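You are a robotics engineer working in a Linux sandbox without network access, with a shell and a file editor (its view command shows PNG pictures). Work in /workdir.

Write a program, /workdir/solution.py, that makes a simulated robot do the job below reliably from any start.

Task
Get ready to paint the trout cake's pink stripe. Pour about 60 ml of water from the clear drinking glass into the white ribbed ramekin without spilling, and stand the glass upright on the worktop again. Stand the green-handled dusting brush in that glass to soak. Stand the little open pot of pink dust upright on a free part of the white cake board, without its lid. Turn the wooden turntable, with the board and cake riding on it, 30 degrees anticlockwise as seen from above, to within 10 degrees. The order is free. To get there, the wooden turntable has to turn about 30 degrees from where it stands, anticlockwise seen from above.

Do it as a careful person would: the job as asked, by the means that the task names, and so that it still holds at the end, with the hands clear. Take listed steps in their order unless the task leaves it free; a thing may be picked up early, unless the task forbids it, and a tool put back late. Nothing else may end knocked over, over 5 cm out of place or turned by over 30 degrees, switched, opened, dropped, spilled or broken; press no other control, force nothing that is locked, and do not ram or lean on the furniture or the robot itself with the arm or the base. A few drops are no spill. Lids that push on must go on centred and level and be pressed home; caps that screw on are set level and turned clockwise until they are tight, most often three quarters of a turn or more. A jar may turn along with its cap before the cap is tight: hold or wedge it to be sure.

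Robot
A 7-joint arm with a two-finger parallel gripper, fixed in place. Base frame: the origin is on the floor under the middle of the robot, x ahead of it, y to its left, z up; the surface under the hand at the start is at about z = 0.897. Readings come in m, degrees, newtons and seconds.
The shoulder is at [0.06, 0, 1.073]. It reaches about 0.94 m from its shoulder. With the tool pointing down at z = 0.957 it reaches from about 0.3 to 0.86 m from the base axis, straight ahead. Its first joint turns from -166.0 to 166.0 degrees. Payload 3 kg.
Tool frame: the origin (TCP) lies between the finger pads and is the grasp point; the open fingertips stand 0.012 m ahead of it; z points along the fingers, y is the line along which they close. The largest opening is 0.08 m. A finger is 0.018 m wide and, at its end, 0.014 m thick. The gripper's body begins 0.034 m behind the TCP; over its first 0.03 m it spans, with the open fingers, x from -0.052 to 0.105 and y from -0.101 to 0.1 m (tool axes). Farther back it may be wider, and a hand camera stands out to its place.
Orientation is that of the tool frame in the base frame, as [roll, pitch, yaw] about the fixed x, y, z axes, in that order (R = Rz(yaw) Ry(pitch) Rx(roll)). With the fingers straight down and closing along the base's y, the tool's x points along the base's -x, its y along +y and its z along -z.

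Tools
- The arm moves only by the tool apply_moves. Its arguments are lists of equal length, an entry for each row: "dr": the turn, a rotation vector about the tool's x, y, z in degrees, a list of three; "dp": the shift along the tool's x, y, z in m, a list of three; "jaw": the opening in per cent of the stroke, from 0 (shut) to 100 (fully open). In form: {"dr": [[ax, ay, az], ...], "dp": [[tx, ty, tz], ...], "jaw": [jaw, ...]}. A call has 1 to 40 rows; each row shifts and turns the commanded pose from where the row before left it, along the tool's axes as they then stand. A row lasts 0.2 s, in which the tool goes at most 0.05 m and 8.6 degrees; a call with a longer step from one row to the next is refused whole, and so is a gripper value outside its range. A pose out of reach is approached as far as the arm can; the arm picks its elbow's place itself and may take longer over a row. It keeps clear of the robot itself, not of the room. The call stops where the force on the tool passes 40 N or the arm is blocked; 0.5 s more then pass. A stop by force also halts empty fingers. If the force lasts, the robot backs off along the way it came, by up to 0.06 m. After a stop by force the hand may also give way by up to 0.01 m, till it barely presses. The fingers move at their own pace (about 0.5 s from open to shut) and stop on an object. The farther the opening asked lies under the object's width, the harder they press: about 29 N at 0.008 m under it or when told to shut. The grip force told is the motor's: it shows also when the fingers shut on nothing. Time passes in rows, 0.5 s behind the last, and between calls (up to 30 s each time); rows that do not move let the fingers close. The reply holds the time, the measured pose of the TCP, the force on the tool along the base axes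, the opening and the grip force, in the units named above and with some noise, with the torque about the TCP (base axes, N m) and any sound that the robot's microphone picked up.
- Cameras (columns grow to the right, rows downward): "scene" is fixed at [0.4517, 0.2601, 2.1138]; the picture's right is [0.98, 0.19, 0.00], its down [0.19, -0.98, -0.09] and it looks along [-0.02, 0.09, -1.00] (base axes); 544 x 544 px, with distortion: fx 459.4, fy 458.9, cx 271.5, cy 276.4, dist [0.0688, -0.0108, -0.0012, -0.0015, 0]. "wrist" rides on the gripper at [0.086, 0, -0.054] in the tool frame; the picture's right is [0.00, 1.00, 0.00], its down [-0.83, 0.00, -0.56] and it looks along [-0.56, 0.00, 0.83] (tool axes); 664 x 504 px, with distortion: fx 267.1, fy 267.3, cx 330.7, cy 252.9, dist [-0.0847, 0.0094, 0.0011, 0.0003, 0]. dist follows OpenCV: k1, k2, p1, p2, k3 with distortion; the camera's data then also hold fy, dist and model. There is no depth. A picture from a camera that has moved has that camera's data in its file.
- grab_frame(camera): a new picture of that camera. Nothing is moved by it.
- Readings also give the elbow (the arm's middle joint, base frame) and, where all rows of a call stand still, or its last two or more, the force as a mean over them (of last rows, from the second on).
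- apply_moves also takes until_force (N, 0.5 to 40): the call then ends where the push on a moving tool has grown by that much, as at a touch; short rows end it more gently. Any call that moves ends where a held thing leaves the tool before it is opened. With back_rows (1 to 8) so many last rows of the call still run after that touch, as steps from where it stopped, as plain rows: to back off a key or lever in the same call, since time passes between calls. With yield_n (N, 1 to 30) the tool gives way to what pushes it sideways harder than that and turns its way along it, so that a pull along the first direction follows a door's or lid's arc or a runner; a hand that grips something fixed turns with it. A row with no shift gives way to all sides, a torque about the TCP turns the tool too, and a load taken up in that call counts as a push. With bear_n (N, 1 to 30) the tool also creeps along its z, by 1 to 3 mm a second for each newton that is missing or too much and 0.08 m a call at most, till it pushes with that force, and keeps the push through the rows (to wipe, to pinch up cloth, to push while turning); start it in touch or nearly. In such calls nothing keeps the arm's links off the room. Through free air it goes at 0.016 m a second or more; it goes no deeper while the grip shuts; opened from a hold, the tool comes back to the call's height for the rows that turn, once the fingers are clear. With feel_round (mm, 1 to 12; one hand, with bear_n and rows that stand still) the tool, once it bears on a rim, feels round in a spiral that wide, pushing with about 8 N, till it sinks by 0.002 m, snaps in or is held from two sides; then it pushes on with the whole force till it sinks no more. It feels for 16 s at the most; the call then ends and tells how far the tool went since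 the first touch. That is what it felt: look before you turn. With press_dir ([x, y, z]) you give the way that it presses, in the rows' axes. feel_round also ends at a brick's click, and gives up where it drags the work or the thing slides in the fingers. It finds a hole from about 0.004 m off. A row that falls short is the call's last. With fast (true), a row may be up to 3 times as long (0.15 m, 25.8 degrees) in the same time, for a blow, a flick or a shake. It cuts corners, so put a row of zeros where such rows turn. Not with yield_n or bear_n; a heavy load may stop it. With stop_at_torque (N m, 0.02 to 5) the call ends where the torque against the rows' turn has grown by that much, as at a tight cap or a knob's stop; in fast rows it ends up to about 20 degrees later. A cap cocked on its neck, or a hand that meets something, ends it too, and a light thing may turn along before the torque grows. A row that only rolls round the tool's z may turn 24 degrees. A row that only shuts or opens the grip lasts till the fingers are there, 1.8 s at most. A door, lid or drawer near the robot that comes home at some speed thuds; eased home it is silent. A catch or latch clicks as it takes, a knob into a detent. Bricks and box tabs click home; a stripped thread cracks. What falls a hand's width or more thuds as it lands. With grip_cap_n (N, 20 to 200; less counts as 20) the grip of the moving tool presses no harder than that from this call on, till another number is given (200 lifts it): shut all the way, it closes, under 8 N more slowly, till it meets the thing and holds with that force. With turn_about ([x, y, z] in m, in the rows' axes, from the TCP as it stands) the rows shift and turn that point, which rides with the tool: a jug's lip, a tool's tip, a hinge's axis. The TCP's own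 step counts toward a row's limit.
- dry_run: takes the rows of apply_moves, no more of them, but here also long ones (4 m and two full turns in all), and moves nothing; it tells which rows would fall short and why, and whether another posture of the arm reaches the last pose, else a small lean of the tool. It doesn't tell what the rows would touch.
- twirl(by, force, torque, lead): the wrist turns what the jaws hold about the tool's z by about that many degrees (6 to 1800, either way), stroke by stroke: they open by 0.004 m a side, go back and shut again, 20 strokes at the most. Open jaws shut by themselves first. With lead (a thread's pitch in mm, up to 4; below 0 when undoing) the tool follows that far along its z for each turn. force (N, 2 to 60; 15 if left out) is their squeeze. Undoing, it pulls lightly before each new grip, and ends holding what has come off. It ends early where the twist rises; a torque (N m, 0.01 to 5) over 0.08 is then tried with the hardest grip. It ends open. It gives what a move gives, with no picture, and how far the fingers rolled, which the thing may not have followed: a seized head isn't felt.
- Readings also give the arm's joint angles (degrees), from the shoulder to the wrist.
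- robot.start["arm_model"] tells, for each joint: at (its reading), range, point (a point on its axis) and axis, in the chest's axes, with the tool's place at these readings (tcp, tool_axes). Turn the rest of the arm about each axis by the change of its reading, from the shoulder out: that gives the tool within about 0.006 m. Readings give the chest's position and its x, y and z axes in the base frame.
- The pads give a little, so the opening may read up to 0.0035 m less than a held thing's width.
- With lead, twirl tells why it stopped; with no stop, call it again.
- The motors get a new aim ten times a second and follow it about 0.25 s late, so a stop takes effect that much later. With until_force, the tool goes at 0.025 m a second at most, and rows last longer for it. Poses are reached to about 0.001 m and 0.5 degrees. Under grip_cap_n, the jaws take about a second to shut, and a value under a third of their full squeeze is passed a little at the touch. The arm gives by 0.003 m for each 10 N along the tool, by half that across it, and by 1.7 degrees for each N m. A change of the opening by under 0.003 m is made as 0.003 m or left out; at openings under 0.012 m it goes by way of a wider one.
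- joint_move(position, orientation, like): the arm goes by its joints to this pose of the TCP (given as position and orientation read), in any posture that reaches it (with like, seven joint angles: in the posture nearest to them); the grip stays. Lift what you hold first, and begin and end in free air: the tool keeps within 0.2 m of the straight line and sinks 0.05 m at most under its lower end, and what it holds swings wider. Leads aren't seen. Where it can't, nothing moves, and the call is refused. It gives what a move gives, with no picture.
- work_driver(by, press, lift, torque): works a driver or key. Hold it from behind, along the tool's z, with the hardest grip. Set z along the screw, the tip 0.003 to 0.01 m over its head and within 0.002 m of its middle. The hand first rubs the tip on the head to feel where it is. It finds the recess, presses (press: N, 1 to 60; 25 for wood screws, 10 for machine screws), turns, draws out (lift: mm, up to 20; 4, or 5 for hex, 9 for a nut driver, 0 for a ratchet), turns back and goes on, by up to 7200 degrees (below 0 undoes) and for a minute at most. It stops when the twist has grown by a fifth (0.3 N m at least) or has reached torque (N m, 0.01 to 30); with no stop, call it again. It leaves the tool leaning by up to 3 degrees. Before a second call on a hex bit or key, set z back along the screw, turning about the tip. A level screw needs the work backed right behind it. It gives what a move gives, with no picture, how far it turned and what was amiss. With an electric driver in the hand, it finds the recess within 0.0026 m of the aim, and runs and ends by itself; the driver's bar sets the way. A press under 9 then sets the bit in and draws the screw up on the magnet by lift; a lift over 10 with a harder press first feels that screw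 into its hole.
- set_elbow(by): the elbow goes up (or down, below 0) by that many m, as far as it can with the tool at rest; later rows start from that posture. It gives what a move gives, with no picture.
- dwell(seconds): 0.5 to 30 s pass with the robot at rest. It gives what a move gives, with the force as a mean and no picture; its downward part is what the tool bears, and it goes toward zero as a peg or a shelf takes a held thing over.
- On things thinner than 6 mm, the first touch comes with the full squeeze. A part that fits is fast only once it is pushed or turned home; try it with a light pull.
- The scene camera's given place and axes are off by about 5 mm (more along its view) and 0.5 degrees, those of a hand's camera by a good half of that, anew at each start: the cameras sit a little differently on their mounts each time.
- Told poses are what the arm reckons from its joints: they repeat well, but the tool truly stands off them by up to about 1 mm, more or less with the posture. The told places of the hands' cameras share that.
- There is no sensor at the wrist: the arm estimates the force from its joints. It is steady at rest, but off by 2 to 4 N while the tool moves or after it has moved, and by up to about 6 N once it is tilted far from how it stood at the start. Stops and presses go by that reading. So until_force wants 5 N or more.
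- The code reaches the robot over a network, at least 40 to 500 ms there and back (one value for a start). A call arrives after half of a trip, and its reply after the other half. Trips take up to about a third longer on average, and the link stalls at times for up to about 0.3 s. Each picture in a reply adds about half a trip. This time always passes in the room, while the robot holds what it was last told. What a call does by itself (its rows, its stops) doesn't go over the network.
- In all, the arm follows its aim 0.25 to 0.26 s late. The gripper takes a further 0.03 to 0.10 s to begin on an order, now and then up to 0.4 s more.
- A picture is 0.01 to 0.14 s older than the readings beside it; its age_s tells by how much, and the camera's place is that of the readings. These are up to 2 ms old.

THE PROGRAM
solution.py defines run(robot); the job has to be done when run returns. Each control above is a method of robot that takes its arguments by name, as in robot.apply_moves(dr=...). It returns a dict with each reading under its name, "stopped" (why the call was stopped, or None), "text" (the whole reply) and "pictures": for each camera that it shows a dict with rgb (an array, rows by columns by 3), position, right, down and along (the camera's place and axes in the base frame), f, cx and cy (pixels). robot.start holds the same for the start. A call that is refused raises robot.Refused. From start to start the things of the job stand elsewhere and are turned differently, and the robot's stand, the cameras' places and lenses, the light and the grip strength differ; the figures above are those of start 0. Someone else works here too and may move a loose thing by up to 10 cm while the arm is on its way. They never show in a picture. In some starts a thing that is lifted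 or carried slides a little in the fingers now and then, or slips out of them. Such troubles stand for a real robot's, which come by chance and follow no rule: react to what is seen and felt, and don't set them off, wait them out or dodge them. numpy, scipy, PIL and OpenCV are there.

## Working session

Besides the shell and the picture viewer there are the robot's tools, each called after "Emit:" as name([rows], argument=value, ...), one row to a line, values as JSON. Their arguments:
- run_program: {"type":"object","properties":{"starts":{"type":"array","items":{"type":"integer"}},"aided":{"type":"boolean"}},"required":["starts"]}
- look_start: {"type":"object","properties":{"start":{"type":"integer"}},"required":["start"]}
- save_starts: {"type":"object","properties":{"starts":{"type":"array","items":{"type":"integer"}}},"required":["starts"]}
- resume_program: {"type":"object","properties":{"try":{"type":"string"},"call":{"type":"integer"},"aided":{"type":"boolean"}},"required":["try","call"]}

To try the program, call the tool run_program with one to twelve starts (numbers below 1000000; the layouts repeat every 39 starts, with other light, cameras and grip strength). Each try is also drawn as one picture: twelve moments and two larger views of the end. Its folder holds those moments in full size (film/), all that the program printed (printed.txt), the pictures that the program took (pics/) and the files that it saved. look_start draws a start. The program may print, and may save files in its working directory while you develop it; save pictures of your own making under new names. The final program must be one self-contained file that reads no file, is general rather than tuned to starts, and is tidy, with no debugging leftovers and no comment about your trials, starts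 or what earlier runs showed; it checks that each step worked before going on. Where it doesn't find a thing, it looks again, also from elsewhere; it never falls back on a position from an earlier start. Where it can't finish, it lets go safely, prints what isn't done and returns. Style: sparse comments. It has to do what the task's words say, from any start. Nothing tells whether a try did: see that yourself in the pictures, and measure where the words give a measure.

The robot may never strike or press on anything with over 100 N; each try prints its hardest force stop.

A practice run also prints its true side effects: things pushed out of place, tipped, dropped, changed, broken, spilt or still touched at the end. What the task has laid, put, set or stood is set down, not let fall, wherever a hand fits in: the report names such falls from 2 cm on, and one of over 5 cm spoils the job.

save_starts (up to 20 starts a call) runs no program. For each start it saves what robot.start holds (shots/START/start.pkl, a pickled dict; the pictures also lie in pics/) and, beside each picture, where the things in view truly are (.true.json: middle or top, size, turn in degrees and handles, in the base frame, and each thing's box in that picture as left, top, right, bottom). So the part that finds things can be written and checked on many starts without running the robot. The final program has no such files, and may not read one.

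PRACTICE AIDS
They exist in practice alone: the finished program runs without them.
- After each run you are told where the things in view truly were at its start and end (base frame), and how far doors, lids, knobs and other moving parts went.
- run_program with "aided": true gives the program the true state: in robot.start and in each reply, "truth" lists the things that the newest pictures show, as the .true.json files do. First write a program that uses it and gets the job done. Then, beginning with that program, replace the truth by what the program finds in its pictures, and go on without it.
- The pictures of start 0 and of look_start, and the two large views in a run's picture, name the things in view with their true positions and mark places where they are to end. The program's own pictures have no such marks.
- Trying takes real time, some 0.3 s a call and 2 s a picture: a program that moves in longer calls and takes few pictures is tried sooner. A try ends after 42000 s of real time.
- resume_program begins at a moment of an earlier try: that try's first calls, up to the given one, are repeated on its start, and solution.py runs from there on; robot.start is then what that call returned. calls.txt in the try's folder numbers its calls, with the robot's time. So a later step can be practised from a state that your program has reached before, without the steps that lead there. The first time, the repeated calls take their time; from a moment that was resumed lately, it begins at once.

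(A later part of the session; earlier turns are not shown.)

```bash
cd /workdir/dev && cat p3_find.py
```

```text
# ---------------------------------------------------------------- finding things

def lightness(colour):
    return np.log(colour.mean(-1) + 10)


def tint(colour, more, less):
    return np.log((colour[..., "rgb".index(more)] + 8) / (colour[..., "rgb".index(less)] + 8))


def is_pink(colour, strength=0.42):
    return (tint(colour, "r", "g") > strength) & (tint(colour, "b", "g") > strength / 6)


def is_green(colour):
    return (tint(colour, "g", "r") > 0.17) & (tint(colour, "g", "b") > 0.02) & (colour[..., 0] < 110)


def dark_line(inner, line, outer):
    return np.clip((np.minimum(inner, outer) - line) / 0.2, -0.3, 1)


def bright_line(inner, line, outer):
    return dark_line(-inner, -line, -outer)


def step_down(inner, outer):
    return np.clip((inner - outer) / 0.25, -0.3, 1)


def blobs(mask, grid, least_area):
    labels, count = ndimage.label(mask)
    areas = np.bincount(labels.ravel()) * grid.step ** 2
    return [grid.points[labels == i] for i in range(1, count + 1) if areas[i] >= least_area]


def outline_score(views, outlines, feature, vote, counts=True):
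    """Mean vote along parallel outlines, each an array of candidates by points."""
    total = seen_total = 0
    for view in views:
        colours, seen = zip(*map(view.sample, outlines))
        seen = np.all(seen, 0) & counts
        total = total + (vote(*map(feature, colours)) * seen).sum(1)
        seen_total = seen_total + seen.sum(1)
    return total / np.maximum(seen_total, 0.5 * len(views) * outlines[0].shape[1])


def find_ring(views, near, half, radii, vote):
    """The best level ring around a point, at that point's height, and its score."""
    step = 0.002 if half > 0.2 else 0.001
    grid = Grid(near, half + radii[-1], step)
    size = grid.points.shape[:2]
    total, seen_total = np.zeros(size, np.float32), np.zeros(size, np.float32)

    def moved(image, offset):
        return cv2.warpAffine(image, np.array([[1, 0, -offset[0] / step], [0, 1, -offset[1] / step]]), size)

    for view in views:
        colour, seen = view.sample(grid.points)
        light, seen = lightness(colour), seen.astype(np.float32)
        for way in circle(1, 36):
            counts = moved(seen, radii[-1] * way)
            total += counts * vote(*[moved(light, r * way) for r in radii])
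            seen_total += counts
    rough = grid.points[np.unravel_index(np.argmax(total / (seen_total + 18)), size)]
    views = [v for v in views if v.sample((rough + circle(radii[1]))[None])[1].mean() > 0.4] or views

    def score(rows):
        centres = np.column_stack([rows, np.full(len(rows), near[2])])[:, None]
        return outline_score(views, [centres + circle(r) for r in radii], lightness, vote)

    found, quality = best_fit(score, rough[:2], [0.003, 0.003], first=200, rounds=3)
    return at_height(found, near[2]), quality


def find_glass(views, near, half, z):
    """The middle of the glass's rim."""
    rim, quality = find_ring(views, at_height(near, z + GLASS_H), half, GLASS_RIM_R + np.array([-0.0025, 0, 0.0025]), dark_line)
    DBG("glass", rim, quality)
    return rim if quality > 0.4 else None


def find_ramekin(views, near, half, z):
    """The middle of the ramekin's rim."""
    rim, quality = find_ring(views, at_height(near, z + RAMEKIN_H), half, RAMEKIN_RIM_R + np.array([-0.0055, 0, 0.0045]), bright_line)
    DBG("ramekin", rim, quality)
    return rim if quality > 0.4 else None


def pink_spots(view, near, half, z):
    grid = Grid(at_height(near, z + DUST_H), half, 0.002 if half > 0.2 else 0.0007)
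    colour, seen = view.sample(grid.points)
    spots = []
    for blob in blobs(is_pink(cv2.GaussianBlur(colour, (0, 0), 0.7)) & seen, grid, 1.2e-4):
        centre, radius = cv2.minEnclosingCircle((blob[:, :2] * 1000).astype(np.float32))
        centre = at_height(np.array(centre) / 1000, z + DUST_H)
        if 7 < radius < 24 and view.sample((centre + circle(POT_R, 12))[None])[1].all():
            spots.append(centre)
    return spots


def find_pot(views, near, half, z):
    """The top of the dust in the pink pot; its height tells it from the dusty lid and the cake."""
    spots = [(view, spot) for view in views for spot in pink_spots(view, near, half, z)]
    meetings = []
    for i, (one, a) in enumerate(spots):
        for other, b in spots[:i]:
            slopes = [(p - v.position) / (p - v.position)[2] for v, p in ((one, a), (other, b))]
            parallax = slopes[0] - slopes[1]
            if one is not other and parallax @ parallax > 0.03:
                rise = (b - a) @ parallax / (parallax @ parallax)
                if -0.022 < rise < 0.1 and np.linalg.norm(a - b + rise * parallax) < 0.005:
                    meetings.append(a + rise * slopes[0])
    best, most = None, 0
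    for point in meetings:
        group = [m for m in meetings if apart(m, point) < 0.015]
        middle = np.median(group, 0)
        if 0.006 < middle[2] - z < 0.024 and len(group) > most:
            best, most = middle, len(group)
    DBG("pot", best, most, [round(m[2] - z, 4) for m in meetings][:12])
    return None if best is None else at_height(best, z + DUST_H)


def find_brush(views, near, half, z):
    """Where the lying brush's green handle meets its ferrule, followed by the azimuth of the bristles."""
    grid = Grid(at_height(near, z + BRUSH_AXIS_H), half + BRUSH_HANDLE, 0.0015 if half > 0.2 else 0.001)
    best, least = None, 1.0
    for view in views:
        colour, seen = view.sample(grid.points)
        green = is_green(cv2.GaussianBlur(colour, (0, 0), 1.0)) & seen
        for blob in blobs(ndimage.binary_closing(green, iterations=2), grid, 3e-4):
            middle = blob.mean(0)
            axis = np.linalg.eigh(np.cov(blob.T))[1][:, 2]
            across = np.cross(Z, axis)
            length = np.ptp(blob @ axis)
            if not 0.07 < length < 0.15 or np.std(blob @ across) > 0.005:
                continue
            for way in (axis, -axis):
                neck = middle + way * np.percentile((blob - middle) @ way, 99.6)
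                neck -= way * max((neck - view.slide_to(neck, neck[2] + BRUSH_R)) @ way, 0)
                line = neck + np.linspace(0.003, BRUSH_HEAD - 0.005, 30)[:, None] * way
                strip, in_sight = view.sample(np.stack([line + d * across for d in (-0.002, 0, 0.002)]))
                ferrule, bristles = strip[:, :16].mean((0, 1)), strip[:, 20:].mean((0, 1))
                DBG("brush head", None, lightness(ferrule) - lightness(bristles), tint(ferrule, "r", "b"), tint(bristles, "r", "g"))
                if (in_sight.mean() > 0.8 and lightness(ferrule) - lightness(bristles) > 0.2
                        and tint(ferrule, "r", "b") > 0.08 and tint(bristles, "r", "g") > 0.05):
                    doubt = abs(length - BRUSH_HANDLE) + 0.05 * np.linalg.norm(neck - view.position)
                    if doubt < least:
                        best, least = np.append(neck, azimuth(way)), doubt
    DBG("brush", best, least)
    return best


class Board:
    """The cake board's top, with maps of what stands on it once they are drawn."""

    STEP, HALF = 0.004, 0.4

    def __init__(self, centre, yaw):
        self.centre, self.yaw = centre, yaw
        self.plan = Grid(np.zeros(3), self.HALF, self.STEP)
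        self.to_cake = self.to_clutter = np.maximum(self.outside(self.world(self.plan.points)), 0)

    def world(self, local):
        return self.centre + local @ rot(Z, self.yaw).T

    def local(self, points):
        return (points - self.centre) @ rot(Z, self.yaw)

    def outside(self, points):
        """Level distance beyond the board's edge, below 0 over the board."""
        over = np.abs(self.local(points)[..., :2]) - BOARD_HALF
        return np.linalg.norm(np.maximum(over, 0), axis=-1) + np.minimum(over.max(-1), 0)

    def distances(self, points):
        """Level distances to the cake's body and to anything that isn't bare board."""
        cell = np.clip(np.rint(self.plan.cell(self.local(points))).astype(int), 0, len(self.to_cake) - 1)
        return self.to_cake[cell[..., 1], cell[..., 0]], self.to_clutter[cell[..., 1], cell[..., 0]]

    def map_cake(self, views):
        points = self.world(self.plan.points) + Z * (CAKE_TOP - BOARD_TOP - 0.015)
        pink = np.any([is_pink(colour, 0.25) & seen for colour, seen in (v.sample(points) for v in views)], 0)
        pink = ndimage.binary_opening(pink & (self.outside(points) < 0), iterations=2)
        if pink.sum() * self.STEP ** 2 > 0.008:
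            self.to_cake = np.maximum(ndimage.distance_transform_edt(~pink) * self.STEP - CAKE_BEYOND_STRIPE, 0)

    def map_clutter(self, views):
        points = self.world(self.plan.points)
        inside = self.outside(points) < -0.008
        bare, covered = ~inside, np.zeros_like(inside)
        for view in views:
            colour, seen = view.sample(points)
            light = np.where(inside & seen, colour[..., 0], 0)
            white = (np.abs(tint(colour, "g", "r")) < 0.12) & (light > 0.72 * ndimage.maximum_filter(light, 15))
            white &= light > 0.55 * light.max()
            bare, covered = bare | white, covered | (inside & seen & ~white)
        self.to_clutter = ndimage.distance_transform_edt(bare & ~covered) * self.STEP


def fit_board(views, centre, yaw, spread):
    """The middle of the board's top and its turn, from its four edges."""
    along = np.linspace(-0.95, 0.95, 24)
    sides = [(np.array(n), np.array(t)) for n, t in (((1, 0), (0, 1)), ((-1, 0), (0, 1)), ((0, 1), (1, 0)), ((0, -1), (1, 0)))]
    edge = np.vstack([(n + along[:, None] * t) * BOARD_HALF for n, t in sides])
    outward = np.repeat([n for n, _ in sides], len(along), 0)

    def outline(rows, offset):
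        u, v = (edge + offset * outward).T
        middle = np.column_stack([rows[:, :2], np.full(len(rows), centre[2])])
        return middle[:, None] + u[:, None] * heading(rows[:, 2:]) + v[:, None] * heading(rows[:, 2:] + 90)

    pose = [centre[0], centre[1], yaw]
    for gap in (0.02, 0.008, 0.004):
        pose, quality = best_fit(
            lambda rows: outline_score(views, [outline(rows, -gap), outline(rows, gap)],
                                       lambda colour: np.log(np.maximum(colour[..., 2], 90)), step_down),
            pose, spread, first=4000 if spread[2] > 10 else 500, rounds=6)
        spread = [gap, gap, 250 * gap]
    DBG("board", pose, quality)
    return (at_height(pose, centre[2]), float(pose[2])) if quality > 0.45 else None


def find_board(view, z):
    grid = Grid([0.3, 0, z + CAKE_TOP], 0.9, 0.004)
    colour, seen = view.sample(grid.points)
    for stripe in sorted(blobs(is_pink(colour, 0.25) & seen, grid, 0.003), key=len, reverse=True)[:2]:
        found = fit_board([view], at_height(stripe.mean(0), z + BOARD_TOP), 0.0, [0.13, 0.13, 100])
        if found:
            return Board(*found)
    return None


def find_pivot(views, board):
    """The middle of the turntable's top, from the arc of wood that shows beside the board."""
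    z = board.centre[2] - BOARD_TOP + WOOD_TOP

    def score(rows, gap):
        centres = np.column_stack([rows, np.full(len(rows), z)])[:, None]
        inner, outer = centres + circle(WOOD_R - gap, 180), centres + circle(WOOD_R + gap, 180)
        return outline_score(views, [inner, outer], lambda colour: 2 * np.minimum(tint(colour, "r", "b"), 0.7),
                             step_down, board.outside(inner) > 0.006)

    pivot, spread = board.centre[:2], 0.11
    for gap in (0.012, 0.004):
        pivot, quality = best_fit(lambda rows: score(rows, gap), pivot, [spread, spread], first=1000, rounds=4)
        spread = 0.025
    DBG("pivot", pivot, quality)
    return at_height(pivot, z) if quality > 0.15 else None


def ways_round(axes, n):
    """Unit vectors all round each of the roughly upright axes."""
    across = unit(np.cross(axes, [1, 0, 0]))
    return circle(1, n) @ np.stack([across, np.cross(axes, across), axes], -2)


def fit_rim(view, rim, axis, spread):
    """The middle of the glass's rim in space, from one close view."""
    ways = ways_round(axis, 120)
    for gap in (0.0025, 0.0014):
        rim, quality = best_fit(
            lambda rows: outline_score([view], [rows[:, None] + (GLASS_RIM_R + d) * ways for d in (-gap, 0, gap)],
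                                       lambda colour: 0.25 * lightness(colour), dark_line),
            rim, [spread] * 3, first=3000 if spread > 0.002 else 300)
        spread = 0.002
    DBG("rim", rim, quality)
    return rim if quality > 0.25 else None


def water_score(view, rim, axes, depths):
    """How well the water's edge shows where it would lie for each of the glass's axes and the water's depths."""
    ways, axes, depths = ways_round(axes, 180), axes[:, None], depths[:, None, None]
    climb = -ways[..., 2:] / axes[..., 2:]
    radii = (GLASS_INNER_R - GLASS_TAPER * depths) / (1 - GLASS_TAPER * climb)
    return np.mean([outline_score([view], [rim - depths * axes + (radii + d) * (ways + climb * axes) for d in (-gap, gap)],
                                  lambda colour: tint(colour, "b", "r"), step_down)
                    for gap in (0.0005, 0.001, 0.0016)], 0)


def water_depth(view, rim):
    """How far the water's surface lies below the rim of the standing glass."""
    depths = np.arange(0.006, GLASS_DEPTH - 0.002, 0.0002)
    scores = water_score(view, rim, Z[None], depths)
    DBG("depth", depths[np.argmax(scores)], scores.max())
    return float(depths[np.argmax(scores)]) if scores.max() > 0.12 else None


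def fit_held_glass(view, pose, depth):
    """The pose of the glass in the fingers, from its rim and its water, given the pose that it should have."""
    rim, slope, spread = pose[:3, 3], np.zeros(2), 0.016

    def axes(slopes):
        return unit(pose[:3, 2] + slopes @ pose[:3, :2].T)

    for _ in range(3):
        rim = fit_rim(view, rim, axes(slope), spread)
        if rim is None:
            return pose
        slope, quality = best_fit(lambda rows: water_score(view, rim, axes(rows), np.array([depth])),
                                  [0, 0], [0.35, 0.1], first=400, rounds=4)
        slope, spread = slope * (quality > 0.2), 0.004
    DBG("slide", relative(pose, rim), np.degrees(slope), quality)
    return frame(rim, Rotation.from_rotvec(np.cross(pose[:3, 2], axes(slope))).as_matrix() @ pose[:3, :3])


def brush_stands_in(views, rim):
    """Whether a green handle leans out of the glass, seen alike from every view."""
    ways, slants = np.meshgrid(np.arange(0, 360, 2.0), np.radians(np.arange(20, 50, 1.0)))
    outward, slants = heading(ways.ravel()), slants.reshape(-1, 1)
    along = np.sin(slants) * outward + np.cos(slants) * Z
    best = 0
    for skew in (-30, -15, 0, 15, 30):
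        rests = rim + (GLASS_INNER_R - 0.006) * outward @ rot(Z, skew)
        lines = rests[:, None] + np.linspace(0.02, 0.09, 15)[:, None] * along[:, None]
        shares = [(is_green(colour) & seen).sum(1) / np.maximum(seen.sum(1), 8)
                  for colour, seen in (view.sample(lines) for view in views)]
        best = max(best, np.min(shares, 0).max())
    DBG("brush in glass", best)
    return best > 0.6
```

```bash
cd /workdir/dev && cat p4_kin.py p5_place.py
```

```text
# ---------------------------------------------------------------- the arm

class Kinematics:
    """The arm's model; every method works on a batch of postures."""

    def __init__(self, start):
        model = start["arm_model"]
        chest, axes = np.array(start["chest position"]), np.array(start["chest axes"])
        self.zero = np.array(model["at"])
        self.low, self.high = np.array(model["range"], float).T
        self.low[3] = STRAIGHT_ELBOW
        self.points = chest + np.array(model["point"]) @ axes
        self.axes = unit(np.array(model["axis"]) @ axes)
        self.tcp = chest + np.array(model["tcp"]) @ axes
        self.tool = Rotation.from_matrix((np.array(model["tool_axes"]) @ axes).T).as_matrix()
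        self.shoulder = self.points[1]

    def forward(self, q):
        R, shift = np.tile(np.eye(3), (len(q), 1, 1)), np.zeros((len(q), 3))
        points, axes = [], []
        for point, axis, angle in zip(self.points, self.axes, np.radians(q - self.zero).T):
            points.append(R @ point + shift)
            axes.append(R @ axis)
            R = R @ Rotation.from_rotvec(angle[:, None] * axis).as_matrix()
            shift = points[-1] - R @ point
        return R @ self.tcp + shift, R @ self.tool, np.stack(points, 1), np.stack(axes, 1)

    def advance(self, q, goals):
        """One short step with the least joint motion toward the goals, and which postures were there already."""
        p, R, points, axes = self.forward(q)
        shift = goals[:, :3, 3] - p
        turn = Rotation.from_matrix(goals[:, :3, :3] @ R.transpose(0, 2, 1)).as_rotvec()
        size = np.maximum(np.linalg.norm(shift, axis=1) / 0.03, np.linalg.norm(turn, axis=1) / 0.2)
        error = np.hstack([shift, turn]) / np.maximum(size, 1)[:, None]
        effects = np.concatenate([np.cross(axes, p[:, None] - points), axes], 2)
        weights = np.linalg.solve(effects.transpose(0, 2, 1) @ effects + 1e-4 * np.eye(6), error[..., None])
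        step = np.degrees(effects @ weights)[..., 0]
        step /= np.maximum(np.abs(step).max(1, keepdims=True) / 15, 1)
        return np.clip(q + step, self.low, self.high), size < 0.05

    def solve(self, goals, swivel):
        """Postures for the goals with the elbow up and about that far to one side."""
        outward = np.degrees(np.arctan2(*(goals[:, :2, 3] - self.shoulder[:2]).T[::-1]))
        camera = np.degrees(np.arctan2(goals[:, 1, 0], goals[:, 0, 0]))
        q = np.tile([0.0, 0.0, 0.0, 120.0, 0.0, 60.0, 0.0], (len(goals), 1))
        middle = (self.low[6] + self.high[6]) / 2
        q[:, 0], q[:, 2], q[:, 6] = outward - swivel, swivel, middle + wrap(outward + 180 - camera - middle)
        going = np.arange(len(q))
        for _ in range(25):
            if len(going):
                q[going], there = self.advance(q[going], goals[going])
                going = going[~there]
        return q


class Arm:
    def __init__(self, robot):
        self.robot = robot
        self.model = Kinematics(robot.start)
        self.read(robot.start)
        self.aim, self.opening = self.pose, min(self.width, STROKE)

    def read(self, reply):
        self.pose = frame(reply["position"], Rotation.from_euler("xyz", reply["orientation"], degrees=True).as_matrix())
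        self.posture = np.array(reply["joint angles"], float)
        self.width = reply["grip_width"]
        return reply["stopped"]

    def rows(self, poses, speed, spin):
        shifts, turns, last = [], [], self.aim
        for pose in poses:
            shift = relative(last, pose[:3, 3])
            turn = Rotation.from_matrix(last[:3, :3].T @ pose[:3, :3]).as_rotvec()
            seconds = max(np.linalg.norm(shift) / speed, np.degrees(np.linalg.norm(turn)) / spin)
            count = max(1, int(np.ceil(seconds / ROW_SECONDS)))
            for i in range(count):
                shifts.append(Rotation.from_rotvec(-turn * i / count).apply(shift / count).tolist())
                turns.append(np.degrees(turn / count).tolist())
            last = pose
        return shifts, turns

    def send(self, poses, speed, spin, **options):
        """Goes straight from pose to pose; returns why it stopped on the way, if it did."""
        shifts, turns = self.rows(poses, speed, spin)
        jaws = [float(100 * self.opening / STROKE)] * len(shifts)
        for i in range(0, len(shifts), 40):
            part = slice(i, i + 40)
            stopped = self.read(self.robot.apply_moves(dp=shifts[part], dr=turns[part], jaw=jaws[part], **options))
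            if stopped:
                self.aim = self.pose
                return stopped
        self.aim = self.pose if "bear_n" in options else poses[-1]
        for _ in range(3):
            if np.all(difference(self.aim, self.pose) < (0.005, 2.5)):
                return None
            self.wait(0.5)
        self.aim = self.pose
        raise Failed("the arm fell short")

    def move(self, *poses, speed=0.2, spin=40.0, **options):
        stopped = self.send(poses, speed, spin, **options)
        if stopped:
            raise Failed(f"the arm was stopped ({stopped})")

    def feel(self, pose, speed=0.01, force=5.0):
        """Goes gently toward a pose; tells whether it touched something."""
        return bool(self.send([pose], speed, 20.0, until_force=force))

    def grip(self, opening, **options):
        self.opening = opening
        self.send([self.aim] * 4, 1.0, 1.0, **options)

    def wait(self, seconds):
        self.read(self.robot.dwell(seconds=seconds))

    def swing(self, pose, posture):
        """Goes by the joints through free air."""
        legs = int(np.abs(posture - self.posture)[:4].max() // 70) + 1
        postures = np.linspace(self.posture, posture, legs + 1)[1:]
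        poses = [frame(p, R) for p, R in zip(*self.model.forward(postures)[:2])][:-1] + [pose]
        for goal, like in zip(poses, postures):
            with warnings.catch_warnings():
                warnings.simplefilter("ignore")
                angles = Rotation.from_matrix(goal[:3, :3]).as_euler("xyz", degrees=True)
            stopped = self.read(self.robot.joint_move(position=goal[:3, 3].tolist(), orientation=angles.tolist(),
                                                      like=like.tolist()))
            self.aim = self.pose if stopped else goal
            if stopped:
                raise Failed(f"the arm was stopped ({stopped})")


# ---------------------------------------------------------------- planning

# poses: named lists of tool poses, in their order; load: points of the fingers and what they hold, in tool axes.
Route = namedtuple("Route", "poses load cost")

# Points on the hand in tool axes, each with the room that the hand takes up around it.
HAND = np.array([(x, y, -0.034, 0) for x in (-0.021, 0.021) for y in np.linspace(-0.104, 0.104, 9)]
                + [(x, y, -0.105, 0) for x in (-0.031, 0.031) for y in (-0.104, -0.06, 0.06, 0.104)]
                + [(-0.053, y, z, 0) for y in (-0.017, 0.017) for z in (-0.042, -0.083)]
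                + [(x, y, -0.12, 0) for x, y, _ in circle(0.085, 8)]
                + [(0.094, 0, -0.067, 0.024), (0, 0, -0.21, 0.05), (0, 0, -0.27, 0.05)])


def finger_points(opening):
    return np.array([(x, side * (opening / 2 + y), z) for side in (-1, 1)
                     for x, y, z in ((-0.012, 0.014, 0), (0.012, 0.014, 0), (0, 0.027, -0.025))])


def rate_routes(model, routes, postures, room):
    """The cost of following each route from its posture; infinite where the arm can't or would touch something."""
    goals = np.array([sum(route.poses.values(), []) for route in routes])
    points = np.array([np.vstack([HAND[:, :3], route.load]) for route in routes])
    padding = np.concatenate([[0.08], HAND[:, 3], np.zeros(points.shape[1] - len(HAND))])
    q = np.array(postures)
    cost = np.array([route.cost for route in routes], float)
    gaps, slack = np.ones((len(q), len(padding))), np.full(q.shape, 90.0)
    for goal in goals.transpose(1, 0, 2, 3):
        going = np.flatnonzero(np.isfinite(cost))
        for _ in range(45):
            if not len(going):
                break
            moved, there = model.advance(q[going], goal[going])
            cost[going] += np.abs(moved - q[going]).sum(1) / 1500
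            q[going] = moved
            p, R, joints, _ = model.forward(moved)
            world = np.concatenate([joints[:, 4:5], points[going] @ R.transpose(0, 2, 1) + p[:, None]], 1)
            gaps[going] = np.minimum(gaps[going], room(world, len(HAND) + 1) - padding)
            slack[going] = np.minimum(slack[going], np.minimum(moved - model.low, model.high - moved))
            blocked = (gaps[going].min(1) < 0.002) | (slack[going].min(1) < 2)
            cost[going[blocked]] = np.inf
            going = going[~there & ~blocked]
        cost[going] = np.inf
    DBG("rate", None, gaps, slack)
    return cost + np.linalg.norm(np.exp(-np.maximum(gaps, 0) / 0.008), axis=1) * 3 + np.exp(-slack / 8).sum(1) * 3


def retained_ml(tilt):
    """The water left in the glass after a brisk pour to this tilt."""
    depths = np.linspace(0, GLASS_DEPTH, 130)
    radii = GLASS_INNER_R - GLASS_TAPER * depths
    edge = GLASS_INNER_R - (depths + POUR_HEAD / np.cos(np.radians(tilt))) / np.tan(np.radians(tilt))
    half = np.arccos(np.clip(edge / radii, -1, 1))
    return 1e6 * GLASS_DEPTH * np.mean(radii ** 2 * (half - np.sin(half) * np.cos(half)))


def tilt_to_retain(ml):
    return brentq(lambda tilt: retained_ml(tilt) - np.clip(ml, retained_ml(85), retained_ml(8)), 7, 86)


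def standing_ml(depth):
    top, bottom = GLASS_INNER_R - GLASS_TAPER * depth, GLASS_INNER_R - GLASS_TAPER * GLASS_DEPTH
    return 1e6 * np.pi * (GLASS_DEPTH - depth) * (top ** 2 + top * bottom + bottom ** 2) / 3


# ---------------------------------------------------------------- looking and reaching

FINDERS = {"glass": find_glass, "ramekin": find_ramekin, "pot": find_pot, "brush": find_brush}
# Each round thing's radius, and how far its top stands over the point by which it is noted.
COLUMNS = {"glass": (GLASS_R, 0), "ramekin": (RAMEKIN_R, 0), "pot": (POT_R, POT_H - DUST_H)}


class Workplace:
    """What the robot has seen of the worktop, and how it looks and reaches there."""

    def __init__(self, robot):
        self.robot, self.arm = robot, Arm(robot)
        self.shoulder = self.arm.model.shoulder
        self.z, self.mount = ROUGH_WORKTOP_Z, np.zeros(6)
        self.board = self.pivot = None
        self.things, self.missing = {}, set(FINDERS)

    def outward(self, point):
        return azimuth(point[:2] - self.shoulder[:2])

    def spot(self, degrees, radius):
        return at_height(self.shoulder + radius * heading(degrees), self.z)

    def lifted(self, pose, height):
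        return frame(at_height(pose[:3, 3], self.z + height), pose[:3, :3])

    def raised(self, pose):
        """The pose brought above everything and well within reach."""
        p = pose[:3, 3]
        spot = self.spot(self.outward(p), np.clip(apart(p, self.shoulder), 0.42, 0.72))
        return frame(at_height(spot, max(p[2], self.z + TRAVEL_H)), pose[:3, :3])

    def room(self, points, body, ignore):
        """How far points are from the things; the first of them, the hand's body, also from the worktop's litter."""
        height = points[..., 2] - self.z
        rounds = [(self.shoulder, 0.1, self.shoulder[2] - self.z + 0.08)]
        rounds += [(self.things[name], radius, self.things[name][2] + over - self.z)
                   for name, (radius, over) in COLUMNS.items() if name in self.things and name != ignore]
        if self.pivot is not None:
            rounds.append((self.pivot, WOOD_R, WOOD_TOP))
        columns = [(np.linalg.norm(points[..., :2] - centre[:2], axis=-1) - radius, top) for centre, radius, top in rounds]
        if self.board:
            columns += zip((self.board.outside(points), *self.board.distances(points)), (BOARD_TOP, CAKE_TOP, CLUTTER_TOP))
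        gaps = np.min([np.hypot(np.maximum(beside, 0), np.maximum(height - top, 0)) for beside, top in columns], 0)
        gaps[:, :body] = np.minimum(gaps[:, :body], height[:, :body] - LITTER_TOP)
        return gaps

    def rank(self, route, options, ignore=None, from_here=False):
        """The options that give a possible route, best first, each with the posture to begin in."""
        model, routes = self.arm.model, [route(*option) for option in options]
        firsts = np.array([next(iter(r.poses.values()))[0] for r in routes]).reshape(-1, 4, 4)
        beginnings = ([np.tile(self.arm.posture, (len(routes), 1))] if from_here
                      else [model.solve(firsts, swivel) for swivel in (0, -25, 25, -50, 50)])
        costs = np.array([rate_routes(model, routes, q, lambda points, body: self.room(points, body, ignore))
                          + np.abs(q[:, 2]) / 300 for q in beginnings])
        ranked = [(options[i], beginnings[costs[:, i].argmin()][i])
                  for i in np.argsort(costs.min(0)) if np.isfinite(costs[:, i]).any()]
        DBG("rank", route.__name__, len(ranked), len(options), costs.min(), ranked[:1])
        if not ranked:
            raise Failed("the arm has no free way there")
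        return ranked

    def set_out(self, route, options, ignore=None):
        """Picks the best route and swings to its beginning."""
        option, posture = self.rank(route, options, ignore)[0]
        self.rise()
        self.arm.swing(route(*option).poses["begin"][0], posture)
        return option

    def rise(self):
        if self.arm.aim[2, 3] < self.z + TRAVEL_H - 0.01:
            self.arm.move(self.raised(self.arm.aim))

    def picture(self):
        self.arm.wait(0.5)
        return View(self.robot.grab_frame(camera="wrist")["pictures"]["wrist"], self.mount)

    def look(self, pose=None):
        if pose is not None:
            self.arm.move(pose)
        view = self.picture()
        view.hide_hand(self.arm.pose, self.arm.width)
        return view

    def look_at(self, point, side=180, lean=10, distance=0.38):
        """A view from high up, with the camera on the given side of the hand (0 is away from the robot)."""
        def view_route(turn, change):
            pose = self.raised(aimed(at_height(point, self.z), distance, tool(self.outward(point) + side + turn, lean + change)))
            return Route({"begin": [pose]}, finger_points(STROKE), abs(turn) / 30 + abs(change) / 10)

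        self.set_out(view_route, list(itertools.product((0, -20, 20), (0, -10, -20, -30, 10, 20))))
        return self.look()

    def overview(self, picture=None):
        view = View(picture or self.robot.grab_frame(camera="scene")["pictures"]["scene"])
        joints = self.arm.model.forward(self.arm.posture[None])[2][0]
        ball = 0.075 * unit(list(itertools.product((-1, 1), repeat=3)))
        chain = [joints[1], joints[2], joints[3], joints[4], joints[6], place(self.arm.pose, -0.05 * Z)]
        for a, b in zip(chain, chain[1:]):
            view.hide(np.vstack([a + ball, b + ball]))
        return view

    def update(self, name, views, near, half):
        """Looks for a thing in the views and notes where it is; tells whether it was seen."""
        found = FINDERS[name](views, near[:3], half, self.z)
        if name == "glass" and found is not None and "ramekin" not in self.missing:
            found = found if apart(found, self.things["ramekin"]) > RAMEKIN_R else None
        if found is None or self.board and self.board.outside(found[:3]) < 0:
            self.missing.add(name)
            return False
        self.things[name] = found
        self.missing.discard(name)
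        return True

    def hints(self, name):
        """Places to look for a thing, the likeliest first."""
        if name in self.things:
            yield self.things[name]
        middle, overview = self.spot(self.outward(self.arm.pose[:3, 3]), 0.5), self.overview()
        guesses = pink_spots(overview, middle, 0.9, self.z) if name == "pot" else [FINDERS[name]([overview], middle, 0.8, self.z)]
        for guess in guesses:
            if guess is not None and apart(guess, self.shoulder) < 1 and self.board.outside(guess[:3]) > 0.1:
                yield guess
        for turn in (0, -35, 35, -70, 70):
            yield self.spot(self.outward(middle) + turn, 0.6)

    def locate(self, name):
        """Searches for a thing unless it was where it was last looked for."""
        if name not in self.missing:
            return
        for near in self.hints(name):
            across = heading(self.outward(near) + 90)
            views = [self.look_at(near[:3] + shift * across) for shift in (-0.07, 0.07)]
            if self.update(name, views, near, 0.35):
                return
        raise Failed(f"the {name} is not to be seen")

    def approach(self, name, route, options):
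        """Goes to look at a thing from close by, planning anew until it is where the route has it."""
        for _ in range(5):
            self.locate(name)
            option = self.set_out(route, options(), name)
            planned = route(*option).poses
            if self.update(name, [self.look(pose) for pose in planned["look"]], self.things[name], 0.13):
                poses = route(*option).poses
                DBG("approach", name, difference(planned["grasp"][0], poses["grasp"][0])[0])
                if np.all(difference(planned["grasp"][0], poses["grasp"][0]) < (0.012, 8)):
                    self.arm.move(poses["look"][-1])
                    return option
        raise Failed(f"the {name} doesn't stay in its place")

    def survey(self):
        """Calibrates the hand's camera, measures the worktop's height and notes the things in view."""
        first = self.overview(self.robot.start["pictures"]["scene"])
        self.board = find_board(first, self.z)
        ramekin = find_ramekin([first], self.spot(0, 0.4), 0.9, self.z)
        bearing = self.outward(self.arm.pose[:3, 3] if ramekin is None else ramekin)
        views = []
        for turn in (0, -25, 25):
            for shift, side, lean in ((12, 180, 10), (-12, 180, 10), (0, 270, 10), (-6, 0, 34)):
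                views.append(self.look_at(self.spot(bearing + turn + shift, 0.62), side, lean))
            calibration = calibrate(views[-6:], self.z)
            if calibration:
                break
        else:
            raise Failed("the worktop can't be measured")
        self.mount, self.z = calibration
        for view in views:
            view.correct(self.mount)
        for name in ("ramekin", "glass", "pot", "brush"):
            self.update(name, views, self.spot(bearing, 0.6), 0.55)

    def see_board(self):
        for turn in (0, -40, 40):
            if self.board is None:
                self.look_at(self.spot(self.outward(self.arm.pose[:3, 3]) + turn, 0.5))
                self.board = find_board(self.overview(), self.z)
            if self.board is None:
                continue
            centre = at_height(self.board.centre, self.z + BOARD_TOP)
            views = [self.look_at(self.spot(self.outward(centre) + shift, min(apart(centre, self.shoulder), 0.75)), 180, 20, 0.45)
                     for shift in (9, -9)]
            found = fit_board(views, centre, self.board.yaw, [0.06, 0.06, 40])
            self.board = Board(*found) if found else None
            self.pivot = find_pivot(views, self.board) if found else None
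            if self.pivot is not None:
                self.board.map_cake(views)
                self.board.map_clutter(views)
                return views
        raise Failed("the cake board and the turntable are not to be seen")
```

```bash
cd /workdir/dev && cat p6_job.py
```

```text
# ---------------------------------------------------------------- the job

class Job(Workplace):
    def __init__(self, robot):
        super().__init__(robot)
        self.first_yaw = self.ml_to_keep = None
        self.put_back = None

    def take(self, name, least, most, force=200):
        """Shuts the fingers on a thing and checks its width."""
        arm = self.arm
        self.put_back = (arm.aim, arm.opening)
        arm.grip(0, grip_cap_n=force)
        DBG("take", name, arm.width)
        if not least < arm.width < most:
            self.let_go()
            raise Failed(f"the fingers missed the {name}")

    def carry(self, name, *poses, speed=0.09, spin=25.0):
        width = self.arm.width
        stopped = self.arm.send(poses, speed, spin)
        if self.arm.width < 0.4 * width:
            self.things[name][:2] = self.arm.pose[:2, 3]
            self.put_back = None
            raise Failed(f"the {name} slipped out of the fingers")
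        if stopped:
            raise Failed(f"the arm was stopped ({stopped})")

    def bring(self, name, target, route, options):
        """Carries a thing to where its target is in sight, planning anew until that is where the route has it."""
        for _ in range(4):
            option, expected = self.rank(route, options, name, from_here=True)[0][0], self.things[target]
            self.carry(name, *route(*option).poses["ready"])
            if self.update(target, [self.look()], expected, 0.13):
                if apart(expected, self.things[target]) < 0.012:
                    return option
            elif not self.update(target, [self.overview()], expected, 0.15):
                break
        raise Failed(f"the {target} isn't where it was")

    def lower(self, pose):
        """Goes down until the hand or its load stands firmly; returns how far above the pose that is."""
        arm = self.arm
        arm.feel(shifted(pose, 0.006 * Z), speed=0.025)
        for _ in range(4):
            before = arm.pose[2, 3] - pose[2, 3]
            arm.feel(shifted(pose, -0.012 * Z), speed=0.005)
            height = arm.pose[2, 3] - pose[2, 3]
            if height < 0.002 or before - height < 0.0015:
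                break
        DBG("lower", height)
        return height

    def let_go(self):
        self.arm.grip(self.put_back[1], grip_cap_n=200)
        self.put_back = None

    def withdraw(self):
        """Puts back what is held and takes the hand out of the way."""
        arm = self.arm
        if self.put_back:
            pose = self.put_back[0]
            if apart(arm.aim[:3, 3], pose[:3, 3]) > 0.02:
                height = max(arm.aim[2, 3] - self.z, 0.22)
                arm.move(self.lifted(arm.aim, height), self.lifted(backed(pose, 0.1), height), speed=0.08, spin=20)
            arm.move(shifted(pose, 0.03 * Z), speed=0.06)
            self.lower(pose)
            self.let_go()
        if arm.aim[2, 3] < self.z + 0.15:
            arm.move(shifted(backed(arm.aim, 0.05), 0.02 * Z), speed=0.06)
        self.rise()

    # The turntable

    def turn_table(self):
        for _ in range(3):
            self.see_board()
            if self.first_yaw is None:
                self.first_yaw = self.board.yaw
            rest = TURN_DEGREES - wrap(self.board.yaw - self.first_yaw, 180)
            DBG("rest", rest)
            if abs(rest) < 4:
                return
            self.drag_rim(rest)
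        raise Failed("the turntable doesn't follow")

    def drag_rim(self, degrees):
        """Turns the turntable with the shut fingertips on the wood that shows beside the board."""
        arm, pivot = self.arm, self.pivot
        widest = float(np.argmax(self.board.outside(pivot + circle(WOOD_GRIP_R, 360))))

        def on_rim(angle, facing, lean):
            return frame(pivot + WOOD_GRIP_R * heading(angle) + FINGERTIP * Z, tool(angle + facing, lean))

        def drag_route(offset, facing, lean):
            touch, end = (on_rim(widest + offset + turn, facing, lean) for turn in (0, degrees))
            poses = {"begin": [self.raised(touch)], "down": [shifted(touch, 0.12 * Z), shifted(touch, 0.015 * Z)],
                     "touch": [touch], "end": [shifted(touch, 0.12 * Z), shifted(end, 0.12 * Z), self.raised(end)]}
            return Route(poses, finger_points(0), abs(offset) / 30 + abs(lean) / 10)

        offset, facing, lean = self.set_out(drag_route, list(itertools.product((0, -12, 12), (0, 180, -15, 15), (0, -8, 8))))
        poses = drag_route(offset, facing, lean).poses
        arm.opening = 0
        arm.move(*poses["down"], speed=0.12)
        touched = arm.feel(shifted(poses["touch"][0], -0.008 * Z), speed=0.005, force=6)
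        height = arm.pose[2, 3] - poses["touch"][0][2, 3]
        DBG("wood", touched, height)
        if not touched or abs(height) > 0.007:
            raise Failed("the fingertips missed the turntable")
        turns = np.linspace(0, degrees, int(abs(degrees)) + 2)[1:]
        arm.move(*[shifted(on_rim(widest + offset + turn, facing, lean), height * Z) for turn in turns], bear_n=10)
        arm.move(shifted(arm.aim, 0.12 * Z), speed=0.1)
        self.board = Board(pivot + rot(Z, degrees) @ (self.board.centre - pivot), self.board.yaw + degrees)

    # The pot

    def free_spots(self):
        """Bare places on the board, well apart, each with the room around it."""
        points = self.board.world(self.board.plan.points).reshape(-1, 3)
        room = np.minimum(-self.board.outside(points), np.min(self.board.distances(points), 0))
        spots = []
        while room.max() > POT_R + 0.012 and len(spots) < 8:
            spots.append((points[room.argmax()], room.max()))
            room[np.linalg.norm(points - spots[-1][0], axis=1) < 0.075] = 0
        DBG("spots", [(self.board.local(p)[:2], r) for p, r in spots])
        return spots

    def pot_route(self, lean, facing, spot, arrival, height):
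        foot, (goal, room) = at_height(self.things["pot"], self.z), spot
        grasp = frame(foot + POT_GRIP_H * Z, tool(self.outward(foot) + facing, lean))
        goal = frame(goal + POT_GRIP_H * Z, tool(self.outward(goal) + arrival, lean))
        leave = shifted(backed(goal, 0.05), 0.02 * Z)
        poses = {"begin": [self.raised(backed(grasp, 0.2))], "look": [backed(grasp, 0.2), backed(grasp, 0.06)],
                 "grasp": [grasp], "lift": [shifted(grasp, 0.02 * Z)],
                 "carry": [self.lifted(backed(grasp, 0.03), height), self.lifted(goal, height), shifted(goal, 0.045 * Z)],
                 "goal": [goal], "leave": [leave, self.raised(leave)]}
        cost = 40 * max(0.045 - room, 0) + 5 * height + abs(lean - 20) / 100
        return Route(poses, finger_points(POT_OPENING), cost)

    def pot_is_on_board(self):
        near = self.things.get("pot")
        if near is None or self.board.outside(near) > 0:
            return False
        across = heading(self.outward(near) + 90)
        views = [self.look_at(near + shift * across, lean=25, distance=0.33) for shift in (-0.05, 0.05)]
        found = find_pot(views, near, 0.06, self.z + BOARD_TOP)
        return found is not None and self.board.outside(found) < -POT_R

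    def move_pot(self):
        arm = self.arm
        self.see_board()
        if self.pot_is_on_board():
            return
        sides = (0, 15, -30, -60, -90, -135, 180, 135, 90)
        arm.opening = POT_OPENING
        option = self.approach("pot", self.pot_route, lambda: list(
            itertools.product((5, 20, 35), sides, self.free_spots(), sides, (0.125, 0.19))))
        poses = self.pot_route(*option).poses
        if arm.feel(poses["grasp"][0], speed=0.025, force=7):
            raise Failed("the fingers met something beside the pot")
        self.take("pot", 2 * POT_R - 0.005, 2 * POT_R + 0.003, force=20)
        self.carry("pot", *poses["lift"], speed=0.04)
        self.carry("pot", *poses["carry"], speed=0.12)
        self.lower(poses["goal"][0])
        self.things["pot"] = arm.pose[:3, 3].copy()
        self.let_go()
        self.withdraw()
        if not self.pot_is_on_board():
            raise Failed("the pot isn't seen standing on the board")

    # The water

    def pouring_poses(self, hold, way, side, tilts, flow):
        """Tool poses that tilt the glass about its lip, as low over the ramekin as its side allows."""
        bowl = self.things["ramekin"]
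        way += self.outward(bowl)
        toward, upright = heading(way), frame(np.zeros(3), rot(Z, way + side)) @ hold
        poses = []
        for tilt in tilts:
            beyond, steep = np.interp(tilt, flow, [0.012, -0.005]), np.radians(tilt + 4)
            height = min(GLASS_H * np.cos(steep) + 0.007, (beyond + RAMEKIN_R) / np.tan(steep) + 0.007 / np.sin(steep))
            lip = bowl + beyond * toward + (height + np.interp(tilt, [0, 20], [0.01, 0])) * Z
            poses.append(carried(upright, GLASS_R * toward, lip, rot(np.cross(Z, toward), tilt)))
        return poses

    def pour_route(self, hold, way, side, flow, stand=None):
        tilted = self.pouring_poses(hold, way, side, np.linspace(0, flow[1] + 2, 6), flow)
        ready = shifted(tilted[0], -0.07 * heading(way + self.outward(self.things["ramekin"])))
        poses = {"ready": [ready], "pour": tilted + tilted[-2::-2] + [ready]}
        if stand is not None:
            leave = shifted(backed(stand, 0.05), 0.02 * Z)
            poses |= {"back": [shifted(stand, GLASS_LIFT * Z)], "leave": [stand, leave, self.raised(leave)]}
        glass = np.vstack([circle(GLASS_R, 6), circle(GLASS_FOOT_R, 6) - GLASS_H * Z])
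        lean = angle_between(hold[:3, 2], -Z)
        cost = ((lean - 35) / 20) ** 2 + (max(abs(side) - 15 - 0.7 * lean, 0) / 20) ** 2
        return Route(poses, np.vstack([finger_points(STROKE), relative(hold, glass)]), cost)

    def glass_route(self, facing, hold, way, side, flow):
        rim = self.things["glass"]
        grasp = frame(rim, rot(Z, self.outward(rim) + facing)) @ hold
        pour = self.pour_route(hold, way, side, flow, grasp)
        poses = {"begin": [self.raised(backed(grasp, 0.1))], "look": [backed(grasp, 0.085)], "grasp": [grasp],
                 "lift": [shifted(grasp, GLASS_LIFT * Z)]}
        return pour._replace(poses=poses | pour.poses)

    def glass_options(self):
        holds = []
        for lean, behind in ((15, 0.002), (25, 0.002), (35, 0.002), (45, 0.003), (55, 0.0045)):
            axes = tool(0, lean)
            depth = (PALM - 0.003 - (GLASS_R - behind) * axes[0, 2]) / -axes[2, 2]
            holds.append(frame([-behind, 0, -min(depth, 0.02)], axes))
        pours = self.rank(self.pour_route, list(itertools.product(holds, POUR_WAYS, POUR_SIDES, [(40, 66)])), "glass")
        best = [option for hold in holds for option in [o for o, _ in pours if o[0] is hold][:10]]
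        return [(facing, *option) for facing in (20, 0, -20, -40, -65, -90, -120, 90, 120) for option in best]

    def measure_water(self):
        """The water's depth below the rim, with the open fingers around the standing glass."""
        view, expected = self.picture(), self.things["glass"]
        rim = fit_rim(view, expected, Z, 0.012)
        if rim is None:
            raise Failed("the glass doesn't stand between the fingers")
        self.things["glass"] = at_height(rim, expected[2])
        self.arm.move(shifted(self.arm.aim, self.things["glass"] - expected), speed=0.02)
        depth = water_depth(view, rim)
        if depth is None:
            raise Failed("the water's level can't be seen")
        DBG("water", standing_ml(depth), rim - expected)
        return depth

    def pour_water(self):
        arm = self.arm
        self.locate("ramekin")
        arm.opening = STROKE
        option = self.approach("glass", self.glass_route, self.glass_options)
        if arm.feel(self.glass_route(*option).poses["grasp"][0], speed=0.025, force=7):
            raise Failed("the fingers met something beside the glass")
        for _ in range(3):
            depth = self.measure_water()
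            if self.ml_to_keep is not None and standing_ml(depth) < self.ml_to_keep + 8:
                self.withdraw()
                return
            self.pour_once(option[1], depth)
        raise Failed("too little water comes out")

    def checked_hold(self, hold, depth):
        """The tool's pose in the glass's frame, corrected if the glass is seen to have slid."""
        expected = self.arm.pose @ np.linalg.inv(hold)
        seen = fit_held_glass(self.picture(), expected, depth)
        return hold if np.all(difference(expected, seen) < (0.004, 2.5)) else np.linalg.inv(seen) @ self.arm.pose

    def pour_once(self, hold, depth):
        arm, ml = self.arm, standing_ml(depth)
        keep = ml - POUR_ML if self.ml_to_keep is None else self.ml_to_keep
        flow = tilt_to_retain(ml), tilt_to_retain(keep)
        home = shifted(arm.aim @ np.linalg.inv(hold), self.away_from_brush())
        self.take("glass", 2 * GLASS_R - 0.007, 2 * GLASS_R + 0.003)
        self.carry("glass", shifted(home @ hold, 0.012 * Z), speed=0.03)
        self.carry("glass", shifted(home @ hold, GLASS_LIFT * Z), speed=0.06)
        self.put_back, self.things["glass"] = (home @ hold, STROKE), home[:3, 3].copy()
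        _, way, side, *_ = self.bring("glass", "ramekin", self.pour_route,
                                      list(itertools.product([hold], POUR_WAYS, POUR_SIDES, [flow], [home @ hold])))
        ready = arm.aim

        # A brisk tilt and a quick return keep the water from running down the glass.
        begin = max(flow[0] - 20, 5)
        down = np.linspace(begin, flow[1], int((flow[1] - begin) / (POUR_RATE * ROW_SECONDS)) + 1)[1:]
        up = np.maximum(flow[1] - np.array([0, 0, 0, 0, 4, 11, 19, 27, 34, 39, 42]), 0)
        self.carry("glass", *self.pouring_poses(hold, way, side, [0, begin / 2, begin], flow), speed=0.06, spin=15)
        hold = self.checked_hold(hold, depth)
        self.ml_to_keep = keep
        try:
            self.carry("glass", *self.pouring_poses(hold, way, side, [begin, *down, *up], flow), speed=0.245, spin=42.5)
            arm.wait(2)
        finally:
            self.carry("glass", *self.pouring_poses(hold, way, side, [up[-1] / 2, 0], flow), ready, speed=0.06, spin=15)
        self.carry("glass", shifted(home @ hold, GLASS_LIFT * Z), shifted(home @ hold, 0.03 * Z))
        hold = self.checked_hold(hold, brentq(lambda d: standing_ml(d) - max(keep, 1), 0, GLASS_DEPTH))
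        self.carry("glass", shifted(home @ hold, 0.02 * Z), speed=0.04, spin=15)
        self.lower(home @ hold)
        self.let_go()
        arm.wait(1)

    def away_from_brush(self):
        """A small shift that keeps the glass's foot off the brush when it is set down again."""
        if "brush" not in self.things:
            return np.zeros(3)
        brush = self.things["brush"]
        offset, way = at_height(self.things["glass"] - brush[:3], 0), heading(brush[3])
        offset -= way * np.clip(offset @ way, -BRUSH_HANDLE, BRUSH_HEAD)
        return unit(offset) * np.clip(GLASS_FOOT_R + 0.012 - np.linalg.norm(offset), 0, 0.01)

    # The brush

    def dip_route(self, hold, side):
        """Brings the bristles to the far side of the glass's bottom, with the handle close to the rim."""
        rim = self.things["glass"]
        way = self.outward(rim) + side

        def dipped(beyond, height, slant):
            tip = at_height(rim, self.z + height) + beyond * heading(way)
            return frame(tip, rot(Z, way) @ rot([0, 1, 0], 90 - slant)) @ hold

        ready = aimed(rim + 0.07 * heading(way - 90), 0.26, dipped(0, 0, 70)[:3, :3])
        down = [dipped(0, 0.075, 22), dipped(0.006, 0.04, 22), dipped(0.018, 0.012, 27)]
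        leave = shifted(backed(down[-1], 0.05), 0.02 * Z)
        poses = {"ready": [ready], "above": [dipped(0, 0.11, 22)], "down": down, "leave": [leave, self.raised(leave)]}
        return Route(poses, finger_points(BRUSH_OPENING), 0)

    def brush_route(self, hold, side):
        brush = self.things["brush"]
        grasp = frame(brush[:3] + BRUSH_HEAD * heading(brush[3]) + 0.003 * Z, rot(Z, brush[3])) @ hold
        dip = self.dip_route(hold, side)
        poses = {"begin": [self.raised(grasp)], "look": [shifted(grasp, 0.1 * Z)], "grasp": [grasp],
                 "lift": [shifted(grasp, 0.17 * Z)]}
        return Route(poses | dip.poses, dip.load, abs(hold[2, 0] - 0.1) * 2 + (hold[0, 0] < 0) * 2)

    def brush_is_in_glass(self):
        glass = self.things["glass"]
        across = heading(self.outward(glass) + 90)
        views = [self.look_at(glass + shift * across, lean=25, distance=0.42) for shift in (-0.06, 0.06)]
        return self.update("glass", views, glass, 0.13) and brush_stands_in(views, self.things["glass"])

    def soak_brush(self):
        arm = self.arm
        self.locate("glass")
        arm.opening = BRUSH_OPENING
        holds = [frame([-BRUSH_HEAD - BRUSH_GRIP_FROM_NECK, 0, 0.004], tool(facing, lean))
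                 for facing in (0, 180) for lean in (-10, 0, 6, 12, 20)]
        option = self.approach("brush", self.brush_route, lambda: list(itertools.product(holds, range(0, 360, 20))))
        poses = self.brush_route(*option).poses
        grasp = poses["grasp"][0]
        arm.move(shifted(grasp, 0.03 * Z), speed=0.08)
        if abs(self.lower(grasp)) > 0.006:
            raise Failed("the fingers met something beside the brush")
        arm.move(shifted(arm.aim, 0.0015 * Z))
        self.take("brush", 0.005, 0.013)
        self.carry("brush", shifted(grasp, 0.02 * Z), speed=0.04)
        self.carry("brush", *poses["lift"])
        option = self.bring("brush", "glass", self.dip_route, [(option[0], side) for side in range(0, 360, 20)])
        poses = self.dip_route(*option).poses
        self.carry("brush", *poses["above"])
        self.picture()
        self.carry("brush", *poses["down"][:2], speed=0.035)
        fit_rim(self.picture(), self.things["glass"], Z, 0.006)
        self.carry("brush", *poses["down"][2:], speed=0.025)
        self.let_go()
        self.withdraw()
        if not self.brush_is_in_glass():
            raise Failed("the brush isn't seen standing in the glass")


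def run(robot):
    job = Job(robot)
    steps = {"turn the turntable": job.turn_table, "pour the water": job.pour_water,
             "stand the pink dust on the board": job.move_pot, "stand the brush in the glass": job.soak_brush}
    troubles = dict.fromkeys(steps, "not begun")
    try:
        job.survey()
        for name, step in steps.items():
            for _ in range(6):
                try:
                    step()
                    del troubles[name]
                    break
                except (Failed, robot.Refused) as trouble:
                    DBG("trouble", name, str(trouble))
                    troubles[name] = trouble
                    job.withdraw()
    except (Failed, robot.Refused) as trouble:
        print(f"Stopped: {trouble}")
    for name, trouble in troubles.items():
        print(f"Not done: {name} ({trouble})")
    if not troubles:
        print("All done.")
```

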